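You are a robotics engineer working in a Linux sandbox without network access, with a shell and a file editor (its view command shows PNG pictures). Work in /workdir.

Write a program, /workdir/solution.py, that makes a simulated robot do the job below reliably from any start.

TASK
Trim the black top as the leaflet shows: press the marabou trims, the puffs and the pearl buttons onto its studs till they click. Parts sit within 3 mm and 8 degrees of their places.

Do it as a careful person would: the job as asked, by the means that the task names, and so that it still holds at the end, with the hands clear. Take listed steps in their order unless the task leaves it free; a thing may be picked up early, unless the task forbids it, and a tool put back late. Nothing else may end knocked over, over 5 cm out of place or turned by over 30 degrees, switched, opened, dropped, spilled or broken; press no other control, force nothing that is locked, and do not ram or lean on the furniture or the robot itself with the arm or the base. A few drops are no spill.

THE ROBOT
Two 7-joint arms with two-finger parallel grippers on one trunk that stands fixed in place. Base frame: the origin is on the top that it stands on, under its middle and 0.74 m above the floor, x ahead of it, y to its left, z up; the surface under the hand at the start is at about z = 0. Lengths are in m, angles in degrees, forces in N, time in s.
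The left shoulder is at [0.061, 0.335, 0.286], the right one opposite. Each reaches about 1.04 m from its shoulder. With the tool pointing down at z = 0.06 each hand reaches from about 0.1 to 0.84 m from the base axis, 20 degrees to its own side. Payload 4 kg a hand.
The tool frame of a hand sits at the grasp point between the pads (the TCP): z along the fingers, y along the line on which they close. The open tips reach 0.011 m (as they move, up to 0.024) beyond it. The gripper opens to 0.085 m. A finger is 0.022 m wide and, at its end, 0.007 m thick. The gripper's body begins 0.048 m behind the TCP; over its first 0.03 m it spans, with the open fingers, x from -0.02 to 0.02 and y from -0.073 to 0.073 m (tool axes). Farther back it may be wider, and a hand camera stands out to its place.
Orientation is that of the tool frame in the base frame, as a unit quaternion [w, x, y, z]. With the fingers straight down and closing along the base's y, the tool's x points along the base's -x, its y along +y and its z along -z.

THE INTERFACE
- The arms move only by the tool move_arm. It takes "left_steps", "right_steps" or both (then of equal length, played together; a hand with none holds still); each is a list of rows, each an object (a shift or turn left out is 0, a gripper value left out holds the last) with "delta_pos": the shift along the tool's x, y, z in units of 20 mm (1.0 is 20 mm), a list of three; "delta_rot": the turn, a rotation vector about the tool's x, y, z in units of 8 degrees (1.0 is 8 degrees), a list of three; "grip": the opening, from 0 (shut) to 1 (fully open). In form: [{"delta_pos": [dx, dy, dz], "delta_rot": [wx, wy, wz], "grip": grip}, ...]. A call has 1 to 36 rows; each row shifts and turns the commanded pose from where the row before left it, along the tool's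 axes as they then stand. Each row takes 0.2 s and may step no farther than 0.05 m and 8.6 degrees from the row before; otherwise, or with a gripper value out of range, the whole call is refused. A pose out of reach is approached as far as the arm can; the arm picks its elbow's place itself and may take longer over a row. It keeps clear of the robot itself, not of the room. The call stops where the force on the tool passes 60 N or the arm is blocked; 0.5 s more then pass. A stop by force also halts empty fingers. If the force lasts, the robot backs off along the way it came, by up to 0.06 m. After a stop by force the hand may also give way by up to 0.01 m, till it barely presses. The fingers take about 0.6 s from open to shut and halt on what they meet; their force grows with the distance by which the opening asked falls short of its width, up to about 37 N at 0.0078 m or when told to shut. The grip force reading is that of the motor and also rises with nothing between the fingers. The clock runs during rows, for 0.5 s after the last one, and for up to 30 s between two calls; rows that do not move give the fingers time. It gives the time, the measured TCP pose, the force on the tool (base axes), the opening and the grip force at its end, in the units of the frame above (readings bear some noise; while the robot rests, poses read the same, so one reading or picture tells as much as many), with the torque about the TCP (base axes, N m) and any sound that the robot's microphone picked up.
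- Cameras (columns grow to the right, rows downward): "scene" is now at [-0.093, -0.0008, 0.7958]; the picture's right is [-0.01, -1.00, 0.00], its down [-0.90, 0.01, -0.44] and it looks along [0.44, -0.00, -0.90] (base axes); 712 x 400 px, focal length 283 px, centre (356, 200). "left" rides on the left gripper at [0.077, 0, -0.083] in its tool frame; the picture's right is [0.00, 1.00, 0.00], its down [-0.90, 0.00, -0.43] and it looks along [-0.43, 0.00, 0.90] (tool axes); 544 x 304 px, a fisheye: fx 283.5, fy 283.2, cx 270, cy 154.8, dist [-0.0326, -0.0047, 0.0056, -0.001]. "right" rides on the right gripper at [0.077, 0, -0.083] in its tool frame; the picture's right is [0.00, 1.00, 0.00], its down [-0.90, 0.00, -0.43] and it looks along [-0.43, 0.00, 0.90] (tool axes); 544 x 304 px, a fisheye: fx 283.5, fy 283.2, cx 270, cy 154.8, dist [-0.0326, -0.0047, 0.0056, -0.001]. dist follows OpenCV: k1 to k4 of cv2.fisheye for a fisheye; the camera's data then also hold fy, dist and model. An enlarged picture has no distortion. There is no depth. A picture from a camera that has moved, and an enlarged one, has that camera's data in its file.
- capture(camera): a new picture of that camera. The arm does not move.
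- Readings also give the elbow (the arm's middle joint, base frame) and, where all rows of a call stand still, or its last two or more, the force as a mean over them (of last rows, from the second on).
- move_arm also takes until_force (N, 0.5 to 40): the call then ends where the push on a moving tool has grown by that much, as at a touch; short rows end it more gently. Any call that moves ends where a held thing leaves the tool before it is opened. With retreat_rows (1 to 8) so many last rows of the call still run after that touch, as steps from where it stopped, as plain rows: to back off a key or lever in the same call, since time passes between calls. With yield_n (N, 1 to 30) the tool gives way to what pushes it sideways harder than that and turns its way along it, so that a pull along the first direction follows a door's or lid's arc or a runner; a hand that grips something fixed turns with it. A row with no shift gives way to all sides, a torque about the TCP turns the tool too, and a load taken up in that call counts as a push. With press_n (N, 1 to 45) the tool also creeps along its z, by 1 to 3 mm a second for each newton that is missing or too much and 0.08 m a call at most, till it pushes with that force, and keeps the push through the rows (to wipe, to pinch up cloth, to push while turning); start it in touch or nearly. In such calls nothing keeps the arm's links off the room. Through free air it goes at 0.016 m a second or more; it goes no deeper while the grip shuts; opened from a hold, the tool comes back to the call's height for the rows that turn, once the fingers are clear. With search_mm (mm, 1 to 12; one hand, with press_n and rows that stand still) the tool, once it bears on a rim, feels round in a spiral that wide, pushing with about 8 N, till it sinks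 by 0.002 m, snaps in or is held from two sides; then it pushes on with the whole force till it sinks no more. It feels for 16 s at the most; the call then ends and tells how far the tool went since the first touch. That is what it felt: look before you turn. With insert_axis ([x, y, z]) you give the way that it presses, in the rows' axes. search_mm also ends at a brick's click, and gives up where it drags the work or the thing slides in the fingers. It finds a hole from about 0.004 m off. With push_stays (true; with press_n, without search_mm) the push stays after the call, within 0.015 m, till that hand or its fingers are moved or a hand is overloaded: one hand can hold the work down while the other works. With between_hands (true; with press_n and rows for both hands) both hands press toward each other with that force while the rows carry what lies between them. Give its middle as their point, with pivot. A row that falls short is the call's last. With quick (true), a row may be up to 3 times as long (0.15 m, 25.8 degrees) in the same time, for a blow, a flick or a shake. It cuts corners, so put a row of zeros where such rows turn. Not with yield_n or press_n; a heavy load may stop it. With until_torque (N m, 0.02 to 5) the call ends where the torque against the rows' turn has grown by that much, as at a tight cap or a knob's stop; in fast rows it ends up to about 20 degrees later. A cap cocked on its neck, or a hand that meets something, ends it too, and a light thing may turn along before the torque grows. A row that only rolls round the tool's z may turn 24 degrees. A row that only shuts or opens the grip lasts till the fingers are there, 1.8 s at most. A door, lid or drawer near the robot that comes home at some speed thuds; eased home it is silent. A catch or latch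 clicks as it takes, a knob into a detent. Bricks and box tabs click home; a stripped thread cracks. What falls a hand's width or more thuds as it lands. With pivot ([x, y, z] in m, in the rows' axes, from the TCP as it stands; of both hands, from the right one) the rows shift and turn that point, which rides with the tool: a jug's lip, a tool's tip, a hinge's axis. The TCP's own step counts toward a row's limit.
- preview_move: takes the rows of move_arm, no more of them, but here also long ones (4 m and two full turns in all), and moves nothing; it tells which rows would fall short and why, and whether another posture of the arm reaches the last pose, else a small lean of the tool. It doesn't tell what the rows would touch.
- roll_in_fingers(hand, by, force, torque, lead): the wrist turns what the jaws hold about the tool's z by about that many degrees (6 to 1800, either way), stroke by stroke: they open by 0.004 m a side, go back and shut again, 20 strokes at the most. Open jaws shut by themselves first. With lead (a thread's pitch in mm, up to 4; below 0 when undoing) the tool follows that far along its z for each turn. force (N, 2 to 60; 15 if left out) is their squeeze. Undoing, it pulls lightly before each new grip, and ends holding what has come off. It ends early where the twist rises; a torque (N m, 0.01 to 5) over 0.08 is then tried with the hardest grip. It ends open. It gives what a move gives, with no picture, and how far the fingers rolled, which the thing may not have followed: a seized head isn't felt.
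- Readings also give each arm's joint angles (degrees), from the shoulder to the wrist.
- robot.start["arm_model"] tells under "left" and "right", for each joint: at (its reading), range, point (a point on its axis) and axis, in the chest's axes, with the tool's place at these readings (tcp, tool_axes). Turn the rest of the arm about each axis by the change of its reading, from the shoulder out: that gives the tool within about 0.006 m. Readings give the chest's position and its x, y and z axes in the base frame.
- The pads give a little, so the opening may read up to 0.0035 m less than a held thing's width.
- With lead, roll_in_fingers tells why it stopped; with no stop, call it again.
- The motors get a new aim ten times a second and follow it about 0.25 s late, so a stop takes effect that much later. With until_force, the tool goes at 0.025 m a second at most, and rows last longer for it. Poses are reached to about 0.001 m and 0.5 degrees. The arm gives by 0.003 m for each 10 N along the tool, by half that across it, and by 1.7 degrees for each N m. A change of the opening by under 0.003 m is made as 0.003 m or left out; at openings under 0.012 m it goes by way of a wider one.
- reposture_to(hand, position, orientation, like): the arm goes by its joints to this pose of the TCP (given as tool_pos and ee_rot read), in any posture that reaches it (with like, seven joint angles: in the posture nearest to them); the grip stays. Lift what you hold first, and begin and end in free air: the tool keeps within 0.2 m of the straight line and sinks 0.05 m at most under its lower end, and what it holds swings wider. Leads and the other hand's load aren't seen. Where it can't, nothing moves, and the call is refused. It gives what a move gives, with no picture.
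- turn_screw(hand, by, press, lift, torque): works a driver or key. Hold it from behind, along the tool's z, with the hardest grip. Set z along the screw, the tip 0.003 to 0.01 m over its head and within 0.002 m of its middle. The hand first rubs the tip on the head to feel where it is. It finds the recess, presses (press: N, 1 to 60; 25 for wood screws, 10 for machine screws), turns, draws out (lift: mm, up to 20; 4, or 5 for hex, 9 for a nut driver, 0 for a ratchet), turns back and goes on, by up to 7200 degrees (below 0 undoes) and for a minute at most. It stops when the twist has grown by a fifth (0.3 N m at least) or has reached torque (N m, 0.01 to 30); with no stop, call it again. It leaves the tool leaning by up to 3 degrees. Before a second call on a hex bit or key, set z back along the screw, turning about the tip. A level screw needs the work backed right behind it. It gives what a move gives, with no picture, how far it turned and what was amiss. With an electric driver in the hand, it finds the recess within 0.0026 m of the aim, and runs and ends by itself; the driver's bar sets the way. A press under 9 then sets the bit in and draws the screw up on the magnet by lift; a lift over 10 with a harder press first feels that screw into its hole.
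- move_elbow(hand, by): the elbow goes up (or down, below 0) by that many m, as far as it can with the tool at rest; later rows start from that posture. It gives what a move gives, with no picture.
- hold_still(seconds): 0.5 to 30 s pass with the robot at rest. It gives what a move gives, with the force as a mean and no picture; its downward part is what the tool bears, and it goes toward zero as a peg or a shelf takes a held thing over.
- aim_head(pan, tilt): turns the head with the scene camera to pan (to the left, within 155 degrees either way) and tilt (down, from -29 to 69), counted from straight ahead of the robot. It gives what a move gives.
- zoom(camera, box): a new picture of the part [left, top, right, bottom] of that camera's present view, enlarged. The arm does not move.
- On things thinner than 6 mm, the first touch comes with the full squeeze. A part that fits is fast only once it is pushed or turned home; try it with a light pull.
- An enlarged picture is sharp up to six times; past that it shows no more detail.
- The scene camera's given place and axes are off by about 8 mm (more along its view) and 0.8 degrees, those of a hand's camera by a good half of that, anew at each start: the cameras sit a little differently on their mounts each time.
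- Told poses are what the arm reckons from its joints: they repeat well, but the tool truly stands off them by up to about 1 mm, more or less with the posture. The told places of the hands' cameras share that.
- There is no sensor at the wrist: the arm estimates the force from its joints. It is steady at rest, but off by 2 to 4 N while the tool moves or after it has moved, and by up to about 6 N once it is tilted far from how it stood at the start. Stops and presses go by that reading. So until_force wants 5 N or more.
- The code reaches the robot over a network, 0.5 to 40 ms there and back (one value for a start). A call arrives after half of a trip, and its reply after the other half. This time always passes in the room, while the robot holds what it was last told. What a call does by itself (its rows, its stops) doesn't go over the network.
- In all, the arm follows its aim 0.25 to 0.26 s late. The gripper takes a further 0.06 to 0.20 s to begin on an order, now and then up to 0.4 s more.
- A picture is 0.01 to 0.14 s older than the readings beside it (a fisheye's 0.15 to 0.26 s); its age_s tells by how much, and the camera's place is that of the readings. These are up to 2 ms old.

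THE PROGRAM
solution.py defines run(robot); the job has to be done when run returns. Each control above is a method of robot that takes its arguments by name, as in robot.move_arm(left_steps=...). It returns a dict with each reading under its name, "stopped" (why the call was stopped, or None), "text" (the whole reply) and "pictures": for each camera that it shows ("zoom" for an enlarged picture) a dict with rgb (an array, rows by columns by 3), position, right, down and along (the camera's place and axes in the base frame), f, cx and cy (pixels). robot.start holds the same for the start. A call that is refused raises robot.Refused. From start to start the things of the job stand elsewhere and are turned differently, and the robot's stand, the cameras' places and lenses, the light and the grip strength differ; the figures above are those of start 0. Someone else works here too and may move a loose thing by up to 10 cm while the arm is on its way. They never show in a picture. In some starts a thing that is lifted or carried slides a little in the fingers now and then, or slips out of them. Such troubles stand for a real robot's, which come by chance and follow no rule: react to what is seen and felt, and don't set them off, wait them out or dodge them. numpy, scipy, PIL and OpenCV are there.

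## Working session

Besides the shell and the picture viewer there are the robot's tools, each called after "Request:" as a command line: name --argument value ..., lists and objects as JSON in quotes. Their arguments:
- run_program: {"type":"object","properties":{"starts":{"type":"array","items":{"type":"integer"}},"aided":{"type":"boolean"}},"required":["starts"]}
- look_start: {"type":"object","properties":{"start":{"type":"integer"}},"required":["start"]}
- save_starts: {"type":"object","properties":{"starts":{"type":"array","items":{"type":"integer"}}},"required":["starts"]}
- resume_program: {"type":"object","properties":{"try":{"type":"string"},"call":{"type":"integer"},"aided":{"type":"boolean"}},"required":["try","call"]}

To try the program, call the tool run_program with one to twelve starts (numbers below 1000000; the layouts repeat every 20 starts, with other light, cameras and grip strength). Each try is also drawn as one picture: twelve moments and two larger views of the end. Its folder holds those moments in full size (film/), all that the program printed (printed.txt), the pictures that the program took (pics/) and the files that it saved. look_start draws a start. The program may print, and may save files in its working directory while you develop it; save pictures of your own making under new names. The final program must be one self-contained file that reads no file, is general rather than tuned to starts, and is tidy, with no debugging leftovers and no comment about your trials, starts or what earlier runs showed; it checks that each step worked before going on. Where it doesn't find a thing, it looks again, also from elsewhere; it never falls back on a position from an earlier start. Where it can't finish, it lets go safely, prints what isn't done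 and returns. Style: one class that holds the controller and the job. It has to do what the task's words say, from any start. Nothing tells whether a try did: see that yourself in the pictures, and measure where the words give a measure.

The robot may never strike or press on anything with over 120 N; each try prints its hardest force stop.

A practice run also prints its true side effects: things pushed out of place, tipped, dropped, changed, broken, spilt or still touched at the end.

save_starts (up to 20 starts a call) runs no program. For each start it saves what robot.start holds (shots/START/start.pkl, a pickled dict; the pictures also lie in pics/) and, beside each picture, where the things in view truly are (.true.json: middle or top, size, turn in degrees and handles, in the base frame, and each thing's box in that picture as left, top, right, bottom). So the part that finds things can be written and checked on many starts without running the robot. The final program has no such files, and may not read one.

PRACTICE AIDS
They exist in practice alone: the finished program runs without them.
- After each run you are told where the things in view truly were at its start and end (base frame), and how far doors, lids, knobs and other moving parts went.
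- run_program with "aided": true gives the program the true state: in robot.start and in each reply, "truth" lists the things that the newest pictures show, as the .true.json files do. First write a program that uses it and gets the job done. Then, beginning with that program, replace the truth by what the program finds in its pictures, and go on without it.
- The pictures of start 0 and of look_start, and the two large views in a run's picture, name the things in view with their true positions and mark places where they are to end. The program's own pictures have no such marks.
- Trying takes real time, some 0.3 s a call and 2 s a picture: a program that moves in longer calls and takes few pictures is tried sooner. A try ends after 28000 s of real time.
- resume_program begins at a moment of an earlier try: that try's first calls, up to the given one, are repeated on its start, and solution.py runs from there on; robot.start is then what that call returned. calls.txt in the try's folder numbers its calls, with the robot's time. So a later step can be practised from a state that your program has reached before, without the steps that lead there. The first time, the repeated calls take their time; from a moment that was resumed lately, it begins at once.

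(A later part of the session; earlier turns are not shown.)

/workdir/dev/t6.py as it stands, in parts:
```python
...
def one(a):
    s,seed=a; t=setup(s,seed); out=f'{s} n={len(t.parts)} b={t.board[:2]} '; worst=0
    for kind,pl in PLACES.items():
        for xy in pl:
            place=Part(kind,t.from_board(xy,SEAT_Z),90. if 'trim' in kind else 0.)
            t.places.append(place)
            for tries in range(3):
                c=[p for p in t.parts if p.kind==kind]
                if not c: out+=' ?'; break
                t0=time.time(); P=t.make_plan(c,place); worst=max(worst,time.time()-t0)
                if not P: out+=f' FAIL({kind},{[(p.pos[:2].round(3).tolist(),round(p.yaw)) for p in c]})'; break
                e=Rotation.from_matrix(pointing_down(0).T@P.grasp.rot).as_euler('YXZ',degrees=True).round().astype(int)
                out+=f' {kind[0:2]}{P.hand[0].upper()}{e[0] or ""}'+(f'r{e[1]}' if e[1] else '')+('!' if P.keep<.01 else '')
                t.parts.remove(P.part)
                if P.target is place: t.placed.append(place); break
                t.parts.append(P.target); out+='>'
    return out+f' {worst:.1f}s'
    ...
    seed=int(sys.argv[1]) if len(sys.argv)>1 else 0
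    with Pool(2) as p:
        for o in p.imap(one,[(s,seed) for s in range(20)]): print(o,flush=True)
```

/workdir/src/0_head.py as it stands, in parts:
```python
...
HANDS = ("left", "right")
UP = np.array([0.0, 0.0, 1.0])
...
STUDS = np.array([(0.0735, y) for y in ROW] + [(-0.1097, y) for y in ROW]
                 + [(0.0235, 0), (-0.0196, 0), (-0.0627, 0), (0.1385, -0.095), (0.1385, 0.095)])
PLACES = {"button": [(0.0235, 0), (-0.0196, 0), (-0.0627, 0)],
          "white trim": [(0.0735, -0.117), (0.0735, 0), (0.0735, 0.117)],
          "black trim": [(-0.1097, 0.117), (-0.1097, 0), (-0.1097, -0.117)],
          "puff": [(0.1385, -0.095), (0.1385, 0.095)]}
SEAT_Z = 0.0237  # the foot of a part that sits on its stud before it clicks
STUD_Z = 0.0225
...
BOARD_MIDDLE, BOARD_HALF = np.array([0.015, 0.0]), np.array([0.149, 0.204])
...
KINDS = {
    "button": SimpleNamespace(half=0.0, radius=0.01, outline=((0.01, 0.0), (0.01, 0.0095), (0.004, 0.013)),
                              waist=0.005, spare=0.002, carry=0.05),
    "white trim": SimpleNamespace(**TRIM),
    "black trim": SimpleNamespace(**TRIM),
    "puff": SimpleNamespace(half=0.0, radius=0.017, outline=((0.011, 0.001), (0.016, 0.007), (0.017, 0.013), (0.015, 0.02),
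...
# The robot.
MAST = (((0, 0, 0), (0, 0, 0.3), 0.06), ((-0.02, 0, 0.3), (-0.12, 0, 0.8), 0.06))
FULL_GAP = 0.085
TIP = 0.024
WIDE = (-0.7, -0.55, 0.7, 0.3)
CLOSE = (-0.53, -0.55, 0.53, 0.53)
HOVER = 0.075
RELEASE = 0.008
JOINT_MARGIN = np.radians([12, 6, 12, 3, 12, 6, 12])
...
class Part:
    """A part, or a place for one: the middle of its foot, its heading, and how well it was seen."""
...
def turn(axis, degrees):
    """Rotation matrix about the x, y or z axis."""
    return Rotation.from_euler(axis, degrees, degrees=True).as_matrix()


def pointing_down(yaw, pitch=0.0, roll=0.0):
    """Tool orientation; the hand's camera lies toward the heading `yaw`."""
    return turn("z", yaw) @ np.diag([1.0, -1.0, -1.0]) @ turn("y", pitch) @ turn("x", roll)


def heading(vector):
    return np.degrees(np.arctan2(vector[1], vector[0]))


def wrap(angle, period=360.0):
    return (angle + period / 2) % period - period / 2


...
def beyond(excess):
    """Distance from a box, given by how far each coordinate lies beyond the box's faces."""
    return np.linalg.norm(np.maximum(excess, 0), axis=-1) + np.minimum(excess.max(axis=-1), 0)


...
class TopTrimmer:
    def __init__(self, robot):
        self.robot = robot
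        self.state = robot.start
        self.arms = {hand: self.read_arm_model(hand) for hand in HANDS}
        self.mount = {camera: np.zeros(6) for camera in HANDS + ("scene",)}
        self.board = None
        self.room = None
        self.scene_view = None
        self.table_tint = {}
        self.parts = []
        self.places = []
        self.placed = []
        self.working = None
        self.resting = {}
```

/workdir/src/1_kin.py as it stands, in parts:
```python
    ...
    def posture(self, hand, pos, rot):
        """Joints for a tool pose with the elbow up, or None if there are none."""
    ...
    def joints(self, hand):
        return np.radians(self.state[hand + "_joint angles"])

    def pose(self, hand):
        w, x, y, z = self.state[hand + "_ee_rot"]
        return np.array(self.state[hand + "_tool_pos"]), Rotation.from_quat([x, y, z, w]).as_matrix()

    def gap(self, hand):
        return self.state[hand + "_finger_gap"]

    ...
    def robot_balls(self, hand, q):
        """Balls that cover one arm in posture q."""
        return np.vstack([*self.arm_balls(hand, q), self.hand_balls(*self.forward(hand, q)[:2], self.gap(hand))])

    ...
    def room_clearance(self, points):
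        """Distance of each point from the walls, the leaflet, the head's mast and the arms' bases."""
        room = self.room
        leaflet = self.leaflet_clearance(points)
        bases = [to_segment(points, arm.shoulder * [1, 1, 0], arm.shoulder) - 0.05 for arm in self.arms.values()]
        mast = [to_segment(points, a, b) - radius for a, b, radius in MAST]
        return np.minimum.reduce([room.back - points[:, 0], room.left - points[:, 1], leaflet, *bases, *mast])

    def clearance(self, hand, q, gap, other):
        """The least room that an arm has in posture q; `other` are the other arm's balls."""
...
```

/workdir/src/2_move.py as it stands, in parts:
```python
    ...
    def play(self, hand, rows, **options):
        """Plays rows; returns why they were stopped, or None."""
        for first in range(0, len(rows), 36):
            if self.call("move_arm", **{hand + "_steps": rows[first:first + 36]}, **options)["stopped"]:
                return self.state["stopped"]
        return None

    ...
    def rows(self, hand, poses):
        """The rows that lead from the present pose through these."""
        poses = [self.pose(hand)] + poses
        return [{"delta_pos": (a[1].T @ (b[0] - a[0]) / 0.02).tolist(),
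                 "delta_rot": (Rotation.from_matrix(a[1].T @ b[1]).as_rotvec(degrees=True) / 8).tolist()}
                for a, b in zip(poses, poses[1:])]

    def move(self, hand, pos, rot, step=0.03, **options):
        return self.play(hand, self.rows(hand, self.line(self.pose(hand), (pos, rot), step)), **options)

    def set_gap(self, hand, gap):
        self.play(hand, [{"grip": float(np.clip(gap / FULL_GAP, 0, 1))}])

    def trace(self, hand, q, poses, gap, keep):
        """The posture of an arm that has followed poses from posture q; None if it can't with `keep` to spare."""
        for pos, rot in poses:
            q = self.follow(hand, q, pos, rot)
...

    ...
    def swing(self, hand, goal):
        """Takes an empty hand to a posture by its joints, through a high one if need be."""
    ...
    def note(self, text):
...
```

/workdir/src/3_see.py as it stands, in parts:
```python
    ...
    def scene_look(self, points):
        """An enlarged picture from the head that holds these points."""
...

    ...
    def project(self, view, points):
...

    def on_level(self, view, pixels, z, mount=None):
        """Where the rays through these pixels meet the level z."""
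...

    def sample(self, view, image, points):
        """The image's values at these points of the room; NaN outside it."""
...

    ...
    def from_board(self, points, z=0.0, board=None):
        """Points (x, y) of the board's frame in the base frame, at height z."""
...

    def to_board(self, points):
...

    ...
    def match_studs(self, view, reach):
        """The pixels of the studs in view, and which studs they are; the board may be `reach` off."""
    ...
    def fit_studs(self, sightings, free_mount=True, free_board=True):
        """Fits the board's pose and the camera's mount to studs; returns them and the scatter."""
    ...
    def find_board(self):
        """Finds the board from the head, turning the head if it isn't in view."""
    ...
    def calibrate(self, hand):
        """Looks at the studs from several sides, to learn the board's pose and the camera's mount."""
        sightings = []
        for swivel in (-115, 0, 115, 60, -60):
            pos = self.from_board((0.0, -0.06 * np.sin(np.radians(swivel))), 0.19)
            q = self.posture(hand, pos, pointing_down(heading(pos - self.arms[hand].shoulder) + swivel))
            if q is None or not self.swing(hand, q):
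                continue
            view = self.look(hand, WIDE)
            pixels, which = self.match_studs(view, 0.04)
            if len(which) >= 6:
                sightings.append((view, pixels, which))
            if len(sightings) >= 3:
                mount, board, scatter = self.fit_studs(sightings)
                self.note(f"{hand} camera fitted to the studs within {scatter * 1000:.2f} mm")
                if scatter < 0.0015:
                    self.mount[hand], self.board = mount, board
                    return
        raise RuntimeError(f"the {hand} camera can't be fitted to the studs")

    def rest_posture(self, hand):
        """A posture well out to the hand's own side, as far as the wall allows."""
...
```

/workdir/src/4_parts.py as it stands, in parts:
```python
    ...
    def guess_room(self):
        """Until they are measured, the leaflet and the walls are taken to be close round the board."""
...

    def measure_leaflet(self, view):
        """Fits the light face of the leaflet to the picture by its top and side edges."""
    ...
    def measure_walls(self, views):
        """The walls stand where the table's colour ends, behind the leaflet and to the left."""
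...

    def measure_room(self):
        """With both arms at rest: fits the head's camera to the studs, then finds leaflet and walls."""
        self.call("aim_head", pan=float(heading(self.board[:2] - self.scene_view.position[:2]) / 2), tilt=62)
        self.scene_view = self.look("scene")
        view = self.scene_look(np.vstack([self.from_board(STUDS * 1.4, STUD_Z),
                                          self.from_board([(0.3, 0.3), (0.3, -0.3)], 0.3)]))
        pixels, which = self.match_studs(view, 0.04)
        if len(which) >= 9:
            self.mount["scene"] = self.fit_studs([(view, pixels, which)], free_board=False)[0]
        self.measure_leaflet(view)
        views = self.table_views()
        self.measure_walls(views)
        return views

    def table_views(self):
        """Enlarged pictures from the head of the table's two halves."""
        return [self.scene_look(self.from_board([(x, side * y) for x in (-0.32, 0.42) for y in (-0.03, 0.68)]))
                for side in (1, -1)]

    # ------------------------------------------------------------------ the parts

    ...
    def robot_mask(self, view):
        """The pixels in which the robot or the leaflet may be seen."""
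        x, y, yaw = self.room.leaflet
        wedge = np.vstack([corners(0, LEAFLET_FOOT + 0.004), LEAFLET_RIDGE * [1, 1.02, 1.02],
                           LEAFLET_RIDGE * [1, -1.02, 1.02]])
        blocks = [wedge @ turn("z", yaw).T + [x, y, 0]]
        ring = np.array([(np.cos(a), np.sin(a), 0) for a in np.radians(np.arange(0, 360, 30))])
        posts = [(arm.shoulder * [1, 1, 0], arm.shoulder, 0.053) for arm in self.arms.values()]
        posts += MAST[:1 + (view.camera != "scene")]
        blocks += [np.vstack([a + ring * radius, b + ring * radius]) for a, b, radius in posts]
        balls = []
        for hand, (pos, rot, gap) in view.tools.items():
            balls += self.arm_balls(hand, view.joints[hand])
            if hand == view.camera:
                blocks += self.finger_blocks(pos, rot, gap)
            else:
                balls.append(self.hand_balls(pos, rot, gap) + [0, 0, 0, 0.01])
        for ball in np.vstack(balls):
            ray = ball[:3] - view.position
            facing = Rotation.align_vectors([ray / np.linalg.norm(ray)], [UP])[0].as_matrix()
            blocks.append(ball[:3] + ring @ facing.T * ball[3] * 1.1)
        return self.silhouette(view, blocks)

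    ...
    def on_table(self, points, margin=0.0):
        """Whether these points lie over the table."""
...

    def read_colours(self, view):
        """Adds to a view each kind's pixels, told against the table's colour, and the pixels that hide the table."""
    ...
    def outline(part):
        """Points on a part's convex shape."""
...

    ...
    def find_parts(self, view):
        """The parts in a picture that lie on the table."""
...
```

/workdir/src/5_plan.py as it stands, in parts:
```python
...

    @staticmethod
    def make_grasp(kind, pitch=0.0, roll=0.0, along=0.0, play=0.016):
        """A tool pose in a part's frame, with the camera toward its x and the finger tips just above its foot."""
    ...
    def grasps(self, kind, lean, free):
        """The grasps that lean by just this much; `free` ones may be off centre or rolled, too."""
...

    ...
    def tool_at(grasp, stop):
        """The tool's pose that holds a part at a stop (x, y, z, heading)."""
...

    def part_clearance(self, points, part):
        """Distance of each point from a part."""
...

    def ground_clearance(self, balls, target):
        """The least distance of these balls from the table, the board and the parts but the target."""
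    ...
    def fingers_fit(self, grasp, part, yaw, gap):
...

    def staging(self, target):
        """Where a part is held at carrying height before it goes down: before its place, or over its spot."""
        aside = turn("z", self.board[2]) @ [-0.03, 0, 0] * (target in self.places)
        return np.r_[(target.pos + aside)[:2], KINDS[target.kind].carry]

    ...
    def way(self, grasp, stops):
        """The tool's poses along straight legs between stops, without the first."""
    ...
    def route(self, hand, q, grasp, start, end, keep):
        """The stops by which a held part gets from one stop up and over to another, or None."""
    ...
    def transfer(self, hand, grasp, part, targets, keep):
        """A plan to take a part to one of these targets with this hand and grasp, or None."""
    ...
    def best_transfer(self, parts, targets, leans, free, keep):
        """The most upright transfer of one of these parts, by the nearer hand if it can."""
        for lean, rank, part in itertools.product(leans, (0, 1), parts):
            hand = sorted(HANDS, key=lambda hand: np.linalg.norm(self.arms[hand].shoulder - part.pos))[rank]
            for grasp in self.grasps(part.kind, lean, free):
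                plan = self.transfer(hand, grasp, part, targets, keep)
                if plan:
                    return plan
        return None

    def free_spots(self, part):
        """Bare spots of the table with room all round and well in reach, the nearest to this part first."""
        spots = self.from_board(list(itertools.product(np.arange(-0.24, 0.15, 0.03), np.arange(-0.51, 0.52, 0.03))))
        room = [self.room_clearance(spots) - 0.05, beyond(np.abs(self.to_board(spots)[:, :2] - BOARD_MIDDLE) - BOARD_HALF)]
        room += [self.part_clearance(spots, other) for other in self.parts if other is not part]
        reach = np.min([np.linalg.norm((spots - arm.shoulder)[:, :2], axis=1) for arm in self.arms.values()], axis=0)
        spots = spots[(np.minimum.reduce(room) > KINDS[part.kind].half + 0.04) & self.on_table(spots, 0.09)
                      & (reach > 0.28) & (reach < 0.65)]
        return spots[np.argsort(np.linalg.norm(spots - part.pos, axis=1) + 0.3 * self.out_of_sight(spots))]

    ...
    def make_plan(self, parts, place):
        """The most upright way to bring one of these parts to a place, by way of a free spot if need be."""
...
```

```bash
cd /workdir && python3 - <<'E'
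def sub(f,a,b):
    s=open(f).read(); assert a in s,(f,a); open(f,'w').write(s.replace(a,b))
sub('src/0_head.py','MAST = (((0, 0, 0), (0, 0, 0.3), 0.06), ((-0.02','MAST = (((0, 0, 0), (0, 0, 0.03), 0.058), ((0, 0, 0), (0, 0, 0.3), 0.045), ((-0.02')
sub('src/4_parts.py','MAST[:1 + (view.camera != "scene")]','MAST[:2 + (view.camera != "scene")]')
sub('src/5_plan.py','@ [-0.03, 0, 0]','@ [-0.024, 0, 0]')
sub('src/0_head.py','        self.working = None\n','        self.overview = []\n')
sub('src/0_head.py','HOVER = 0.075\n','HAND_CAMERA = np.array([0.077, 0.0, -0.083])\nHOVER = 0.075\n')
s=open('src/4_parts.py').read()
a=s.index('    def measure_room'); b=s.index('    # ------------------------------------------------------------------ the parts')
s=s[:a]+'''    def measure_room(self):
        """With both arms at rest: fits the head's camera to the studs, then finds leaflet and walls."""
        self.call("aim_head", pan=float(heading(self.board[:2] - self.scene_view.position[:2]) / 2), tilt=62)
        self.scene_view = self.look("scene")
        view = self.scene_look(np.vstack([self.from_board(STUDS * 1.4, STUD_Z),
                                          self.from_board([(0.38, 0.25), (0.38, -0.25)], 0.28)]))
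        pixels, which = self.match_studs(view, 0.04)
        if len(which) >= 9:
            self.mount["scene"] = self.fit_studs([(view, pixels, which)], free_board=False)[0]
        self.measure_leaflet(view)
        self.measure_walls(self.table_views())

    def table_views(self):
        """Enlarged pictures from the head of the table's two halves."""
        return [self.scene_look(self.from_board([(x, side * y) for x in (-0.32, 0.42) for y in (-0.03, 0.68)]))
                for side in (1, -1)]

'''+s[b:]
s+='''
    def shows(self, view, points):
        """Whether a picture shows these points near the table."""
        self.read_colours(view)
        covered = (view.hidden | view.board).astype(np.float32)
        ahead = (points - view.position) @ view.axes[:, 2] > 0.02
        return ahead & (self.sample(view, covered, points[None])[0] < 0.5)

    def out_of_sight(self, points):
        return ~np.any([self.shows(view, points) for view in self.overview], axis=0)

    def note_parts(self, view):
        """Brings the list of loose parts up to date with a picture."""
        found = self.find_parts(view)
        self.parts = [part for part in self.parts if self.shows(view, self.outline(part)).mean() < 0.9]
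        for part in found:
            twins = [other for other in self.parts
                     if other.kind == part.kind and self.part_clearance(part.pos, other) < 0.004]
            if part.whole > 0.7 or not twins:
                self.parts = [other for other in self.parts if other not in twins] + [part]

    def loose(self, kind):
        return [part for part in self.parts if part.kind == kind]

    def survey(self):
        """Looks over the table from the head, with both arms out of the way."""
        self.park(*HANDS)
        self.overview = self.table_views()
        for view in self.overview:
            self.note_parts(view)

    def peer_at(self, spot):
        """A picture of a spot of the table from a hand's camera, or None if none gets a sight of it."""
        for pitch, hand in itertools.product((10, 30, -15), self.nearer_hands(spot)):
            options = []
            for yaw in range(0, 360, 30):
                rot = pointing_down(yaw, pitch)
                eye = spot - rot @ [-0.06, 0, 0.31]
                q = self.posture(hand, eye - rot @ HAND_CAMERA, rot)
                if q is not None and self.room_clearance(np.linspace(spot, eye, 8)[1:]).min() > 0.01:
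                    room = self.clearance(hand, q, self.gap(hand), self.resting[self.other(hand)])
                    options += [(abs(q[6]), yaw, q)] if room > 0.03 else []
            if options:
                self.park(self.other(hand))
                if self.swing(hand, min(options)[2]):
                    return self.look(hand, WIDE)
        return None

    def search(self, kind):
        """Looks for a part from the head, and then with the hands wherever the head can't see."""
        self.survey()
        cells = self.from_board(list(itertools.product(np.arange(-0.39, 0.37, 0.03), np.arange(-0.57, 0.63, 0.03))))
        cells = cells[self.on_table(cells, 0.01) & (self.room_clearance(cells) > 0.012) & self.out_of_sight(cells)
                      & (self.off_board(cells) > 0.015)]
        while len(cells) and not self.loose(kind):
            near = np.linalg.norm(cells[:, None] - cells, axis=2) < 0.08
            choice = (near.sum(axis=1) / (np.linalg.norm(cells[:, :2] - self.board[:2], axis=1) + 0.05) ** 3).argmax()
            view = self.peer_at(cells[choice])
            done = np.linalg.norm(cells - cells[choice], axis=1) < 0.04
            if view:
                self.note_parts(view)
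                done |= self.shows(view, cells)
            cells = cells[~done]

    def off_board(self, points):
        """How far these points lie outside the board, seen from above."""
        return beyond(np.abs(self.to_board(points)[..., :2] - BOARD_MIDDLE) - BOARD_HALF)

    def held_ends(self, view, part):
        """How far each end of a part lies from where it should, along its heading; NaN where it isn't seen."""
        self.read_colours(view)
        facing = turn("z", part.yaw)
        middle = part.pos + UP * KINDS[part.kind].waist
        along = (self.on_level(view, self.project(view, self.outline(part)), middle[2]) - middle) @ facing[:, 0]
        image = view.masks[part.kind].astype(np.float32)
        outward = np.arange(-0.006, 0.0061, 0.0002)
        ends = []
        for end in (along.max(), along.min()):
            grid = np.stack(np.meshgrid(end + np.sign(end) * outward, np.linspace(-0.003, 0.003, 7), [0.0],
                                        indexing="ij"), axis=-1)[:, :, 0]
            cover = self.sample(view, image, grid @ facing.T + middle).mean(axis=1)
            edges = outward[:-1][(cover[:-1] >= 0.5) & (cover[1:] < 0.5)]
            ends.append(np.sign(end) * min(edges, key=abs) if len(edges) else np.nan)
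        return np.array(ends)
'''
open('src/4_parts.py','w').write(s)
f='src/5_plan.py'
sub(f,'''            hand = sorted(HANDS, key=lambda hand: np.linalg.norm(self.arms[hand].shoulder - part.pos))[rank]
            for grasp in self.grasps(part.kind, lean, free):
                plan = self.transfer(hand, grasp, part, targets, keep)
''','''            for grasp in self.grasps(part.kind, lean, free):
                plan = self.transfer(self.nearer_hands(part.pos)[rank], grasp, part, targets, keep)
''')
sub(f,'beyond(np.abs(self.to_board(spots)[:, :2] - BOARD_MIDDLE) - BOARD_HALF)]','self.off_board(spots)]')
open(f,'a').write('''
    def drag_plan(self, part):
        """A way to draw a trim that can't be gripped into the open, with shut finger tips on its back."""
        def openness(other):
            points = self.outline(other)
            balls = np.column_stack([points[:, :2], np.full((len(points), 2), [0.008, 0.0])])
            return min(self.room_clearance(points).min(), self.ground_clearance(balls + [0, 0, 0.004, 0], part))

        shape = KINDS[part.kind]
        shifts = [turn("z", part.yaw + way + skew)[:, 0] * length for way, skew, length in itertools.product(
            (0, 180), (0, 20, -20, 40, -40), (0.06, 0.11))]
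        least = min(openness(part), 0.003) - 0.001
        shifts = [shift for shift in shifts if self.on_table(part.pos + shift, 0.07) and all(
            openness(Part(part.kind, part.pos + share * shift, part.yaw)) > least for share in (0.25, 0.5, 0.75, 1))]
        shifts.sort(key=lambda shift: -min(self.room_clearance((part.pos + shift)[None])[0],
                                           0.04 + self.off_board(part.pos + shift)))
        for shift, pitch, hand, along, yaw in itertools.product(
                shifts[:6], (0, 15, -15, 30, -30), self.nearer_hands(part.pos), (0, 0.025, -0.025), range(0, 360, 30)):
            rot = pointing_down(yaw, pitch)
            top = part.pos + turn("z", part.yaw) @ [along, 0, shape.outline[-1][1]]
            pos = top - rot @ [-0.011 * np.sign(pitch), 0, TIP]
            q = self.posture(hand, pos, rot)
            if q is None or self.trace(hand, q, [(pos + share * shift, rot) for share in np.linspace(0, 1, 5)], 0, 0.012) is None:
                continue
            hover = self.trace(hand, q, [(pos - share * HOVER * rot[:, 2], rot) for share in (0.5, 1)], 0, 0.012)
            if hover is not None:
                return SimpleNamespace(hand=hand, part=part, pos=pos, rot=rot, hover=hover, shift=shift)
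        return None
''')
sub('src/1_kin.py','''    @staticmethod
    def other(hand):''','''    def nearer_hands(self, spot):
        return sorted(HANDS, key=lambda hand: np.linalg.norm(self.arms[hand].shoulder - spot))

    @staticmethod
    def other(hand):''')
sub('src/3_see.py','''                if scatter < 0.0015:
                    self.mount[hand], self.board = mount, board
                    return
''','''                if scatter < 0.0015:
                    self.mount[hand], self.board = mount, board
                    return sightings
''')
open('src/3_see.py','a').write('''
    def park(self, *hands):
        """Takes these arms to their rest, unless they are there."""
        for hand in hands:
            rest = self.rest_posture(hand)
            self.resting[hand] = self.robot_balls(hand, rest)
            if np.abs(self.joints(hand) - rest).max() > 0.1 and not self.swing(hand, rest):
                raise RuntimeError(f"the {hand} arm finds no way to its rest")
''')
E
cat > src/6_job.py <<'E'

    # ------------------------------------------------------------------ handling

    def held_part(self, hand, grasp):
        """Where the part in a hand is, by the tool's pose."""
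        pos, rot = self.pose(hand)
        facing = rot @ grasp.rot.T
        return Part(grasp.kind, pos - facing @ grasp.pos, heading(facing[:, 0]))

    def holds(self, hand, kind):
        return -0.006 < self.gap(hand) - 2 * KINDS[kind].radius < 0.004

    def withdraw(self, hand, distance=HOVER):
        """Draws a hand back along its fingers."""
        pos, rot = self.pose(hand)
        self.move(hand, pos - distance * rot[:, 2], rot)

    def sight(self, hand, part, reach):
        """Looks at a part with a hand's camera; returns it as it is seen, or None if it isn't there."""
        self.note_parts(self.look(hand, CLOSE))
        for seen in self.loose(part.kind):
            if np.linalg.norm(seen.pos - part.pos) < reach and abs(wrap(seen.yaw - part.yaw, 180)) < 12:
                return seen
        return None

    def pick(self, plan):
        """Grips the plan's part, looking on the way down whether it still lies there."""
        hand, grasp, part = plan.hand, plan.grasp, plan.part
        self.park(self.other(hand))
        self.set_gap(hand, grasp.gap)
        if not self.swing(hand, plan.pick.hover):
            return False
        for reach in (0.012, 0.005):
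            part = self.sight(hand, part, reach)
            yaw = plan.pick.yaw + (wrap(part.yaw - plan.pick.yaw, 180) if part and KINDS[part.kind].half else 0)
            if not part or not self.fingers_fit(grasp, part, yaw, grasp.gap):
                self.note(f"the {grasp.kind} doesn't lie as it did")
                break
            pos, rot = self.tool_at(grasp, np.r_[part.pos, yaw])
            if reach > 0.01:
                self.move(hand, pos - 0.035 * rot[:, 2], rot)
            if self.move(hand, pos, rot, 0.004, until_force=7):
                self.note(f"the fingers met something on their way round the {grasp.kind}")
                break
        else:
            self.set_gap(hand, 0)
            self.parts.remove(part)
            if self.holds(hand, grasp.kind):
                return True
            self.note(f"the fingers didn't get the {grasp.kind}")
            self.set_gap(hand, grasp.gap)
        if self.pose(hand)[0][2] < HOVER:
            self.withdraw(hand)
        return False

    def let_go(self, hand, kind):
        self.set_gap(hand, 2 * KINDS[kind].radius + RELEASE)
        self.withdraw(hand)

    def set_down(self, hand, grasp, stop):
        """Lowers the held part till it stands on the table, and lets go of it."""
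        pos, rot = self.tool_at(grasp, stop)
        self.move(hand, pos + UP * 0.012, rot)
        self.move(hand, pos - UP * 0.001, rot, 0.002, until_force=5)
        self.let_go(hand, grasp.kind)
        self.parts.append(Part(grasp.kind, stop[:3], stop[3] if KINDS[grasp.kind].half else 0.0))

    def stud_offset(self, view, place):
        """How far the studs near a place lie from where they are expected, as this picture has it."""
        pixels, which = self.match_studs(view, 0.005)
        expected = self.from_board(STUDS[which], STUD_Z)
        weights = 1 / (0.06 ** 2 + np.sum((expected - place.pos) ** 2, axis=1))
        offsets = self.on_level(view, pixels, STUD_Z) - expected
        return weights @ offsets / (weights.sum() + 20)

    def clicked(self):
        return any(line.startswith("heard") and ("snap" in line or "click" in line)
                   for line in self.state["text"].splitlines())

    def seat(self, hand, grasp, stop):
        """Feels the held part onto its studs and presses it till it clicks."""
        pos, rot = self.tool_at(grasp, stop)
        down = (rot.T @ -UP).tolist()
        self.move(hand, np.r_[pos[:2], self.pose(hand)[0][2]], rot)
        self.move(hand, pos + UP * 0.008, rot, 0.01)
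        self.move(hand, pos + UP * 0.006, rot)
        self.move(hand, pos - UP * 0.005, rot, 0.001, until_force=5)
        height = self.pose(hand)[0][2] - pos[2]
        self.note(f"touch at {height * 1000:.1f} mm, off {((self.pose(hand)[0] - pos) * 1000).round(1)}")
        if self.clicked():
            return True
        if height > 0.0013:
            self.play(hand, [{}] * 3, press_n=25, search_mm=4, insert_axis=down)
            self.note(self.state["text"][-400:])
            if self.clicked():
                return True
        for force in (25, 35, 45):
            self.play(hand, [{}] * 4, press_n=force, insert_axis=down)
            self.note(f"press {force}: {((self.pose(hand)[0] - pos) * 1000).round(1)} F {self.state[hand + '_wrist_force']} {self.clicked()}")
            if self.clicked():
                return True
        return False

    def carry_out(self, plan):
        """Takes a part to the plan's target; returns whether it has clicked onto a place."""
        hand, grasp, target = plan.hand, plan.grasp, plan.target
        if not self.pick(plan):
            return False
        held = self.held_part(hand, grasp)
        start = np.r_[held.pos, plan.pick.yaw + wrap(held.yaw - plan.pick.yaw)]
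        ends = self.held_ends(self.look(hand, CLOSE), held)
        end = np.r_[self.staging(target), plan.put.yaw]
        stops = self.route(hand, self.joints(hand), grasp, start, end, 0.6 * plan.keep)
        if not stops:
            self.set_down(hand, grasp, start)
            return False
        stopped = self.play(hand, self.rows(hand, list(self.way(grasp, stops))))
        view = self.look(hand, CLOSE)
        now = self.held_ends(view, self.held_part(hand, grasp))
        self.note(f"ends {(ends * 1000).round(1)} -> {(now * 1000).round(1)} gap {self.gap(hand)} {stopped}")
        if not self.holds(hand, grasp.kind):
            self.note(f"the {grasp.kind} has slipped out of the fingers")
            self.set_gap(hand, grasp.gap)
            self.withdraw(hand, 0.04)
            return False
        if target not in self.places:
            self.set_down(hand, grasp, np.r_[target.pos, end[3]])
            return False
        shift = np.nanmean(now) if np.isfinite(now).any() else 0.0
        offset = self.stud_offset(view, target)
        self.note(f"studs {(offset * 1000).round(1)}")
        aim = target.pos + offset - turn("z", end[3])[:, 0] * shift
        done = self.seat(hand, grasp, np.r_[aim, end[3]])
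        self.let_go(hand, grasp.kind)
        return done

    def drag(self, plan):
        """Draws a trim along the table under the shut finger tips."""
        hand = plan.hand
        self.park(self.other(hand))
        self.set_gap(hand, 0)
        if not self.swing(hand, plan.hover):
            return
        seen = self.sight(hand, plan.part, 0.012)
        if not seen:
            return
        pos = plan.pos + seen.pos - plan.part.pos
        self.move(hand, pos + UP * 0.01, plan.rot)
        if self.move(hand, pos - UP * 0.005, plan.rot, 0.001, until_force=5):
            pressed = self.pose(hand)[0] - UP * 0.002
            self.play(hand, self.rows(hand, [(pressed + share * plan.shift, plan.rot) for share in np.linspace(0, 1, 16)]))
            seen.pos = seen.pos + plan.shift
        self.withdraw(hand)
        self.sight(hand, seen, 0.012)

    # ------------------------------------------------------------------ the job

    def get_bearings(self):
        """Measures the board, the cameras, the leaflet and the walls."""
        self.find_board()
        self.guess_room()
        self.park(*HANDS)
        boards, sightings = [], {}
        for hand in HANDS:
            sightings[hand] = self.calibrate(hand)
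            boards.append(self.board)
            self.park(hand)
        self.board = np.mean(boards, axis=0)
        self.guess_room()
        self.measure_room()
        self.places = [Part(kind, self.from_board(spot, SEAT_Z), self.board[2] + 90)
                       for kind, spots in PLACES.items() for spot in spots]

    def fill(self, place):
        """Gets a part of the right kind onto a place; returns whether it has clicked."""
        for _ in range(10):
            if not self.loose(place.kind):
                self.search(place.kind)
            parts = self.loose(place.kind)
            if not parts:
                self.note(f"no loose {place.kind} can be found")
                return False
            plan = self.make_plan(parts, place)
            if plan:
                self.note(f"{place.kind} at {plan.part.pos[:2].round(3)} to {plan.target.pos.round(3)} {plan.hand} "
                          f"lean {np.degrees(np.arccos(-plan.grasp.rot[2, 2])):.0f} keep {plan.keep}")
                if self.carry_out(plan):
                    return True
                continue
            plan = next(filter(None, map(self.drag_plan, parts)), None)
            if not plan:
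                self.note(f"no {place.kind} can be reached")
                return False
            self.note(f"drag {plan.part.pos} by {plan.shift}")
            self.drag(plan)
        return False

    def work(self):
        self.get_bearings()
        self.survey()
        for place in self.places:
            if self.fill(place):
                self.placed.append(place)
        self.park(*HANDS)
        missing = [place.kind for place in self.places if place not in self.placed]
        print(f"Not done: {', '.join(missing)}." if missing else "All parts have clicked onto their studs.")
E
cat > dev/tail_run.py <<'E'


def run(robot):
    TopTrimmer(robot).work()
E
cat > dev/aid_3.py <<'E'
def run(robot):
    t=TopTrimmer(robot); np.set_printoptions(precision=4,suppress=True)
    log=[]; ol=t.look; oc=t.call; oz=robot.zoom; last={}
    class R:
        def __getattr__(s,k): return getattr(robot,k)
        def zoom(s,**a): r=oz(**a); last['truth']=r.get('truth'); return r
    t.robot=R()
    def look(c,w=None):
        v=ol(c,w); log.append(dict(vars(v),truth=last.get('truth'),t=t.state['t']))
        if c in HANDS:
            p,R_=t.pose(c)
            for x in last.get('truth') or []:
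                d=R_.T@(np.array(x['centre'])-p)
                if np.linalg.norm(d)<0.06 and 'top' not in x['name'][-4:]: print(f"      #{len(log)-1} truth {x['name'][-6:]} {x['centre']} in tool {(d*1000).round()} yaw {x['yaw']} tilt {x['tilt']} z {x['foot_top_z']}")
        return v
    def call(k,**a):
        r=oc(k,**a); extra=[l[:150] for l in r['text'].split('\n') if not any(l.startswith(k) for k in('left','right','t:','chest','head','stops so','heard: snap','pictures')) and 'force on the tool changed' not in l and l.strip()]
        if extra and k!='reposture_to' or r['stopped'] and 'changed' not in r['stopped']: print('      !',k,r['t'],extra)
        return r
    t.look=look; t.call=call
    try: t.work()
    finally:
        pickle.dump(dict(views=log,board=t.board,mount=t.mount,room=vars(t.room)),open('data.pkl','wb'))
        print('.\n'*6)
E
sed -i 's/Pool(2) as p:/Pool(2) as p:/' dev/t6.py; python3 - <<'E'
s=open('/workdir/dev/t6.py').read()
s=s.replace("                if not P: out+=","                if not P and 'trim' in kind:\n                    D=next(filter(None,map(t.drag_plan,c)),None)\n                    if D: D.part.pos=D.part.pos+D.shift; out+=f' drag{D.shift[:2].round(2)}{time.time()-t0:.0f}s'; continue\n                if not P: out+=").replace('range(3):','range(5):')
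open('/workdir/dev/t6.py','w').write(s)
E
cd dev; export OMP_NUM_THREADS=1 OPENBLAS_NUM_THREADS=1; time timeout 400 python3 t6.py | grep -E "FAIL|drag|^(3|7) "; cd ..; sh dev/build.sh dev/aid_3.py
```

```text
1 n=11 b=[0.366 0.2  ]  buR buR buR whL whL17 drag[-0.1   0.04]2s whL> whL blR blR blL puL puL 1.5s
3 n=11 b=[0.266 0.   ]  buR buR10 buR-17 whL whL whR-17 blR blL-25 blR-10 puL puR10 0.6s
7 n=11 b=[0.266 0.   ]  buR buR buL whL whL whL-17 blR blR-25 blL-10 puL puL 0.6s
11 n=11 b=[0.366 0.   ]  buR buR buR whL whL whL10r14> whL blR blL drag[-0.1  -0.05]2s blR puR puR-10> puL 4.0s
real	0m44.305s
user	1m26.008s
sys	0m0.228s
```

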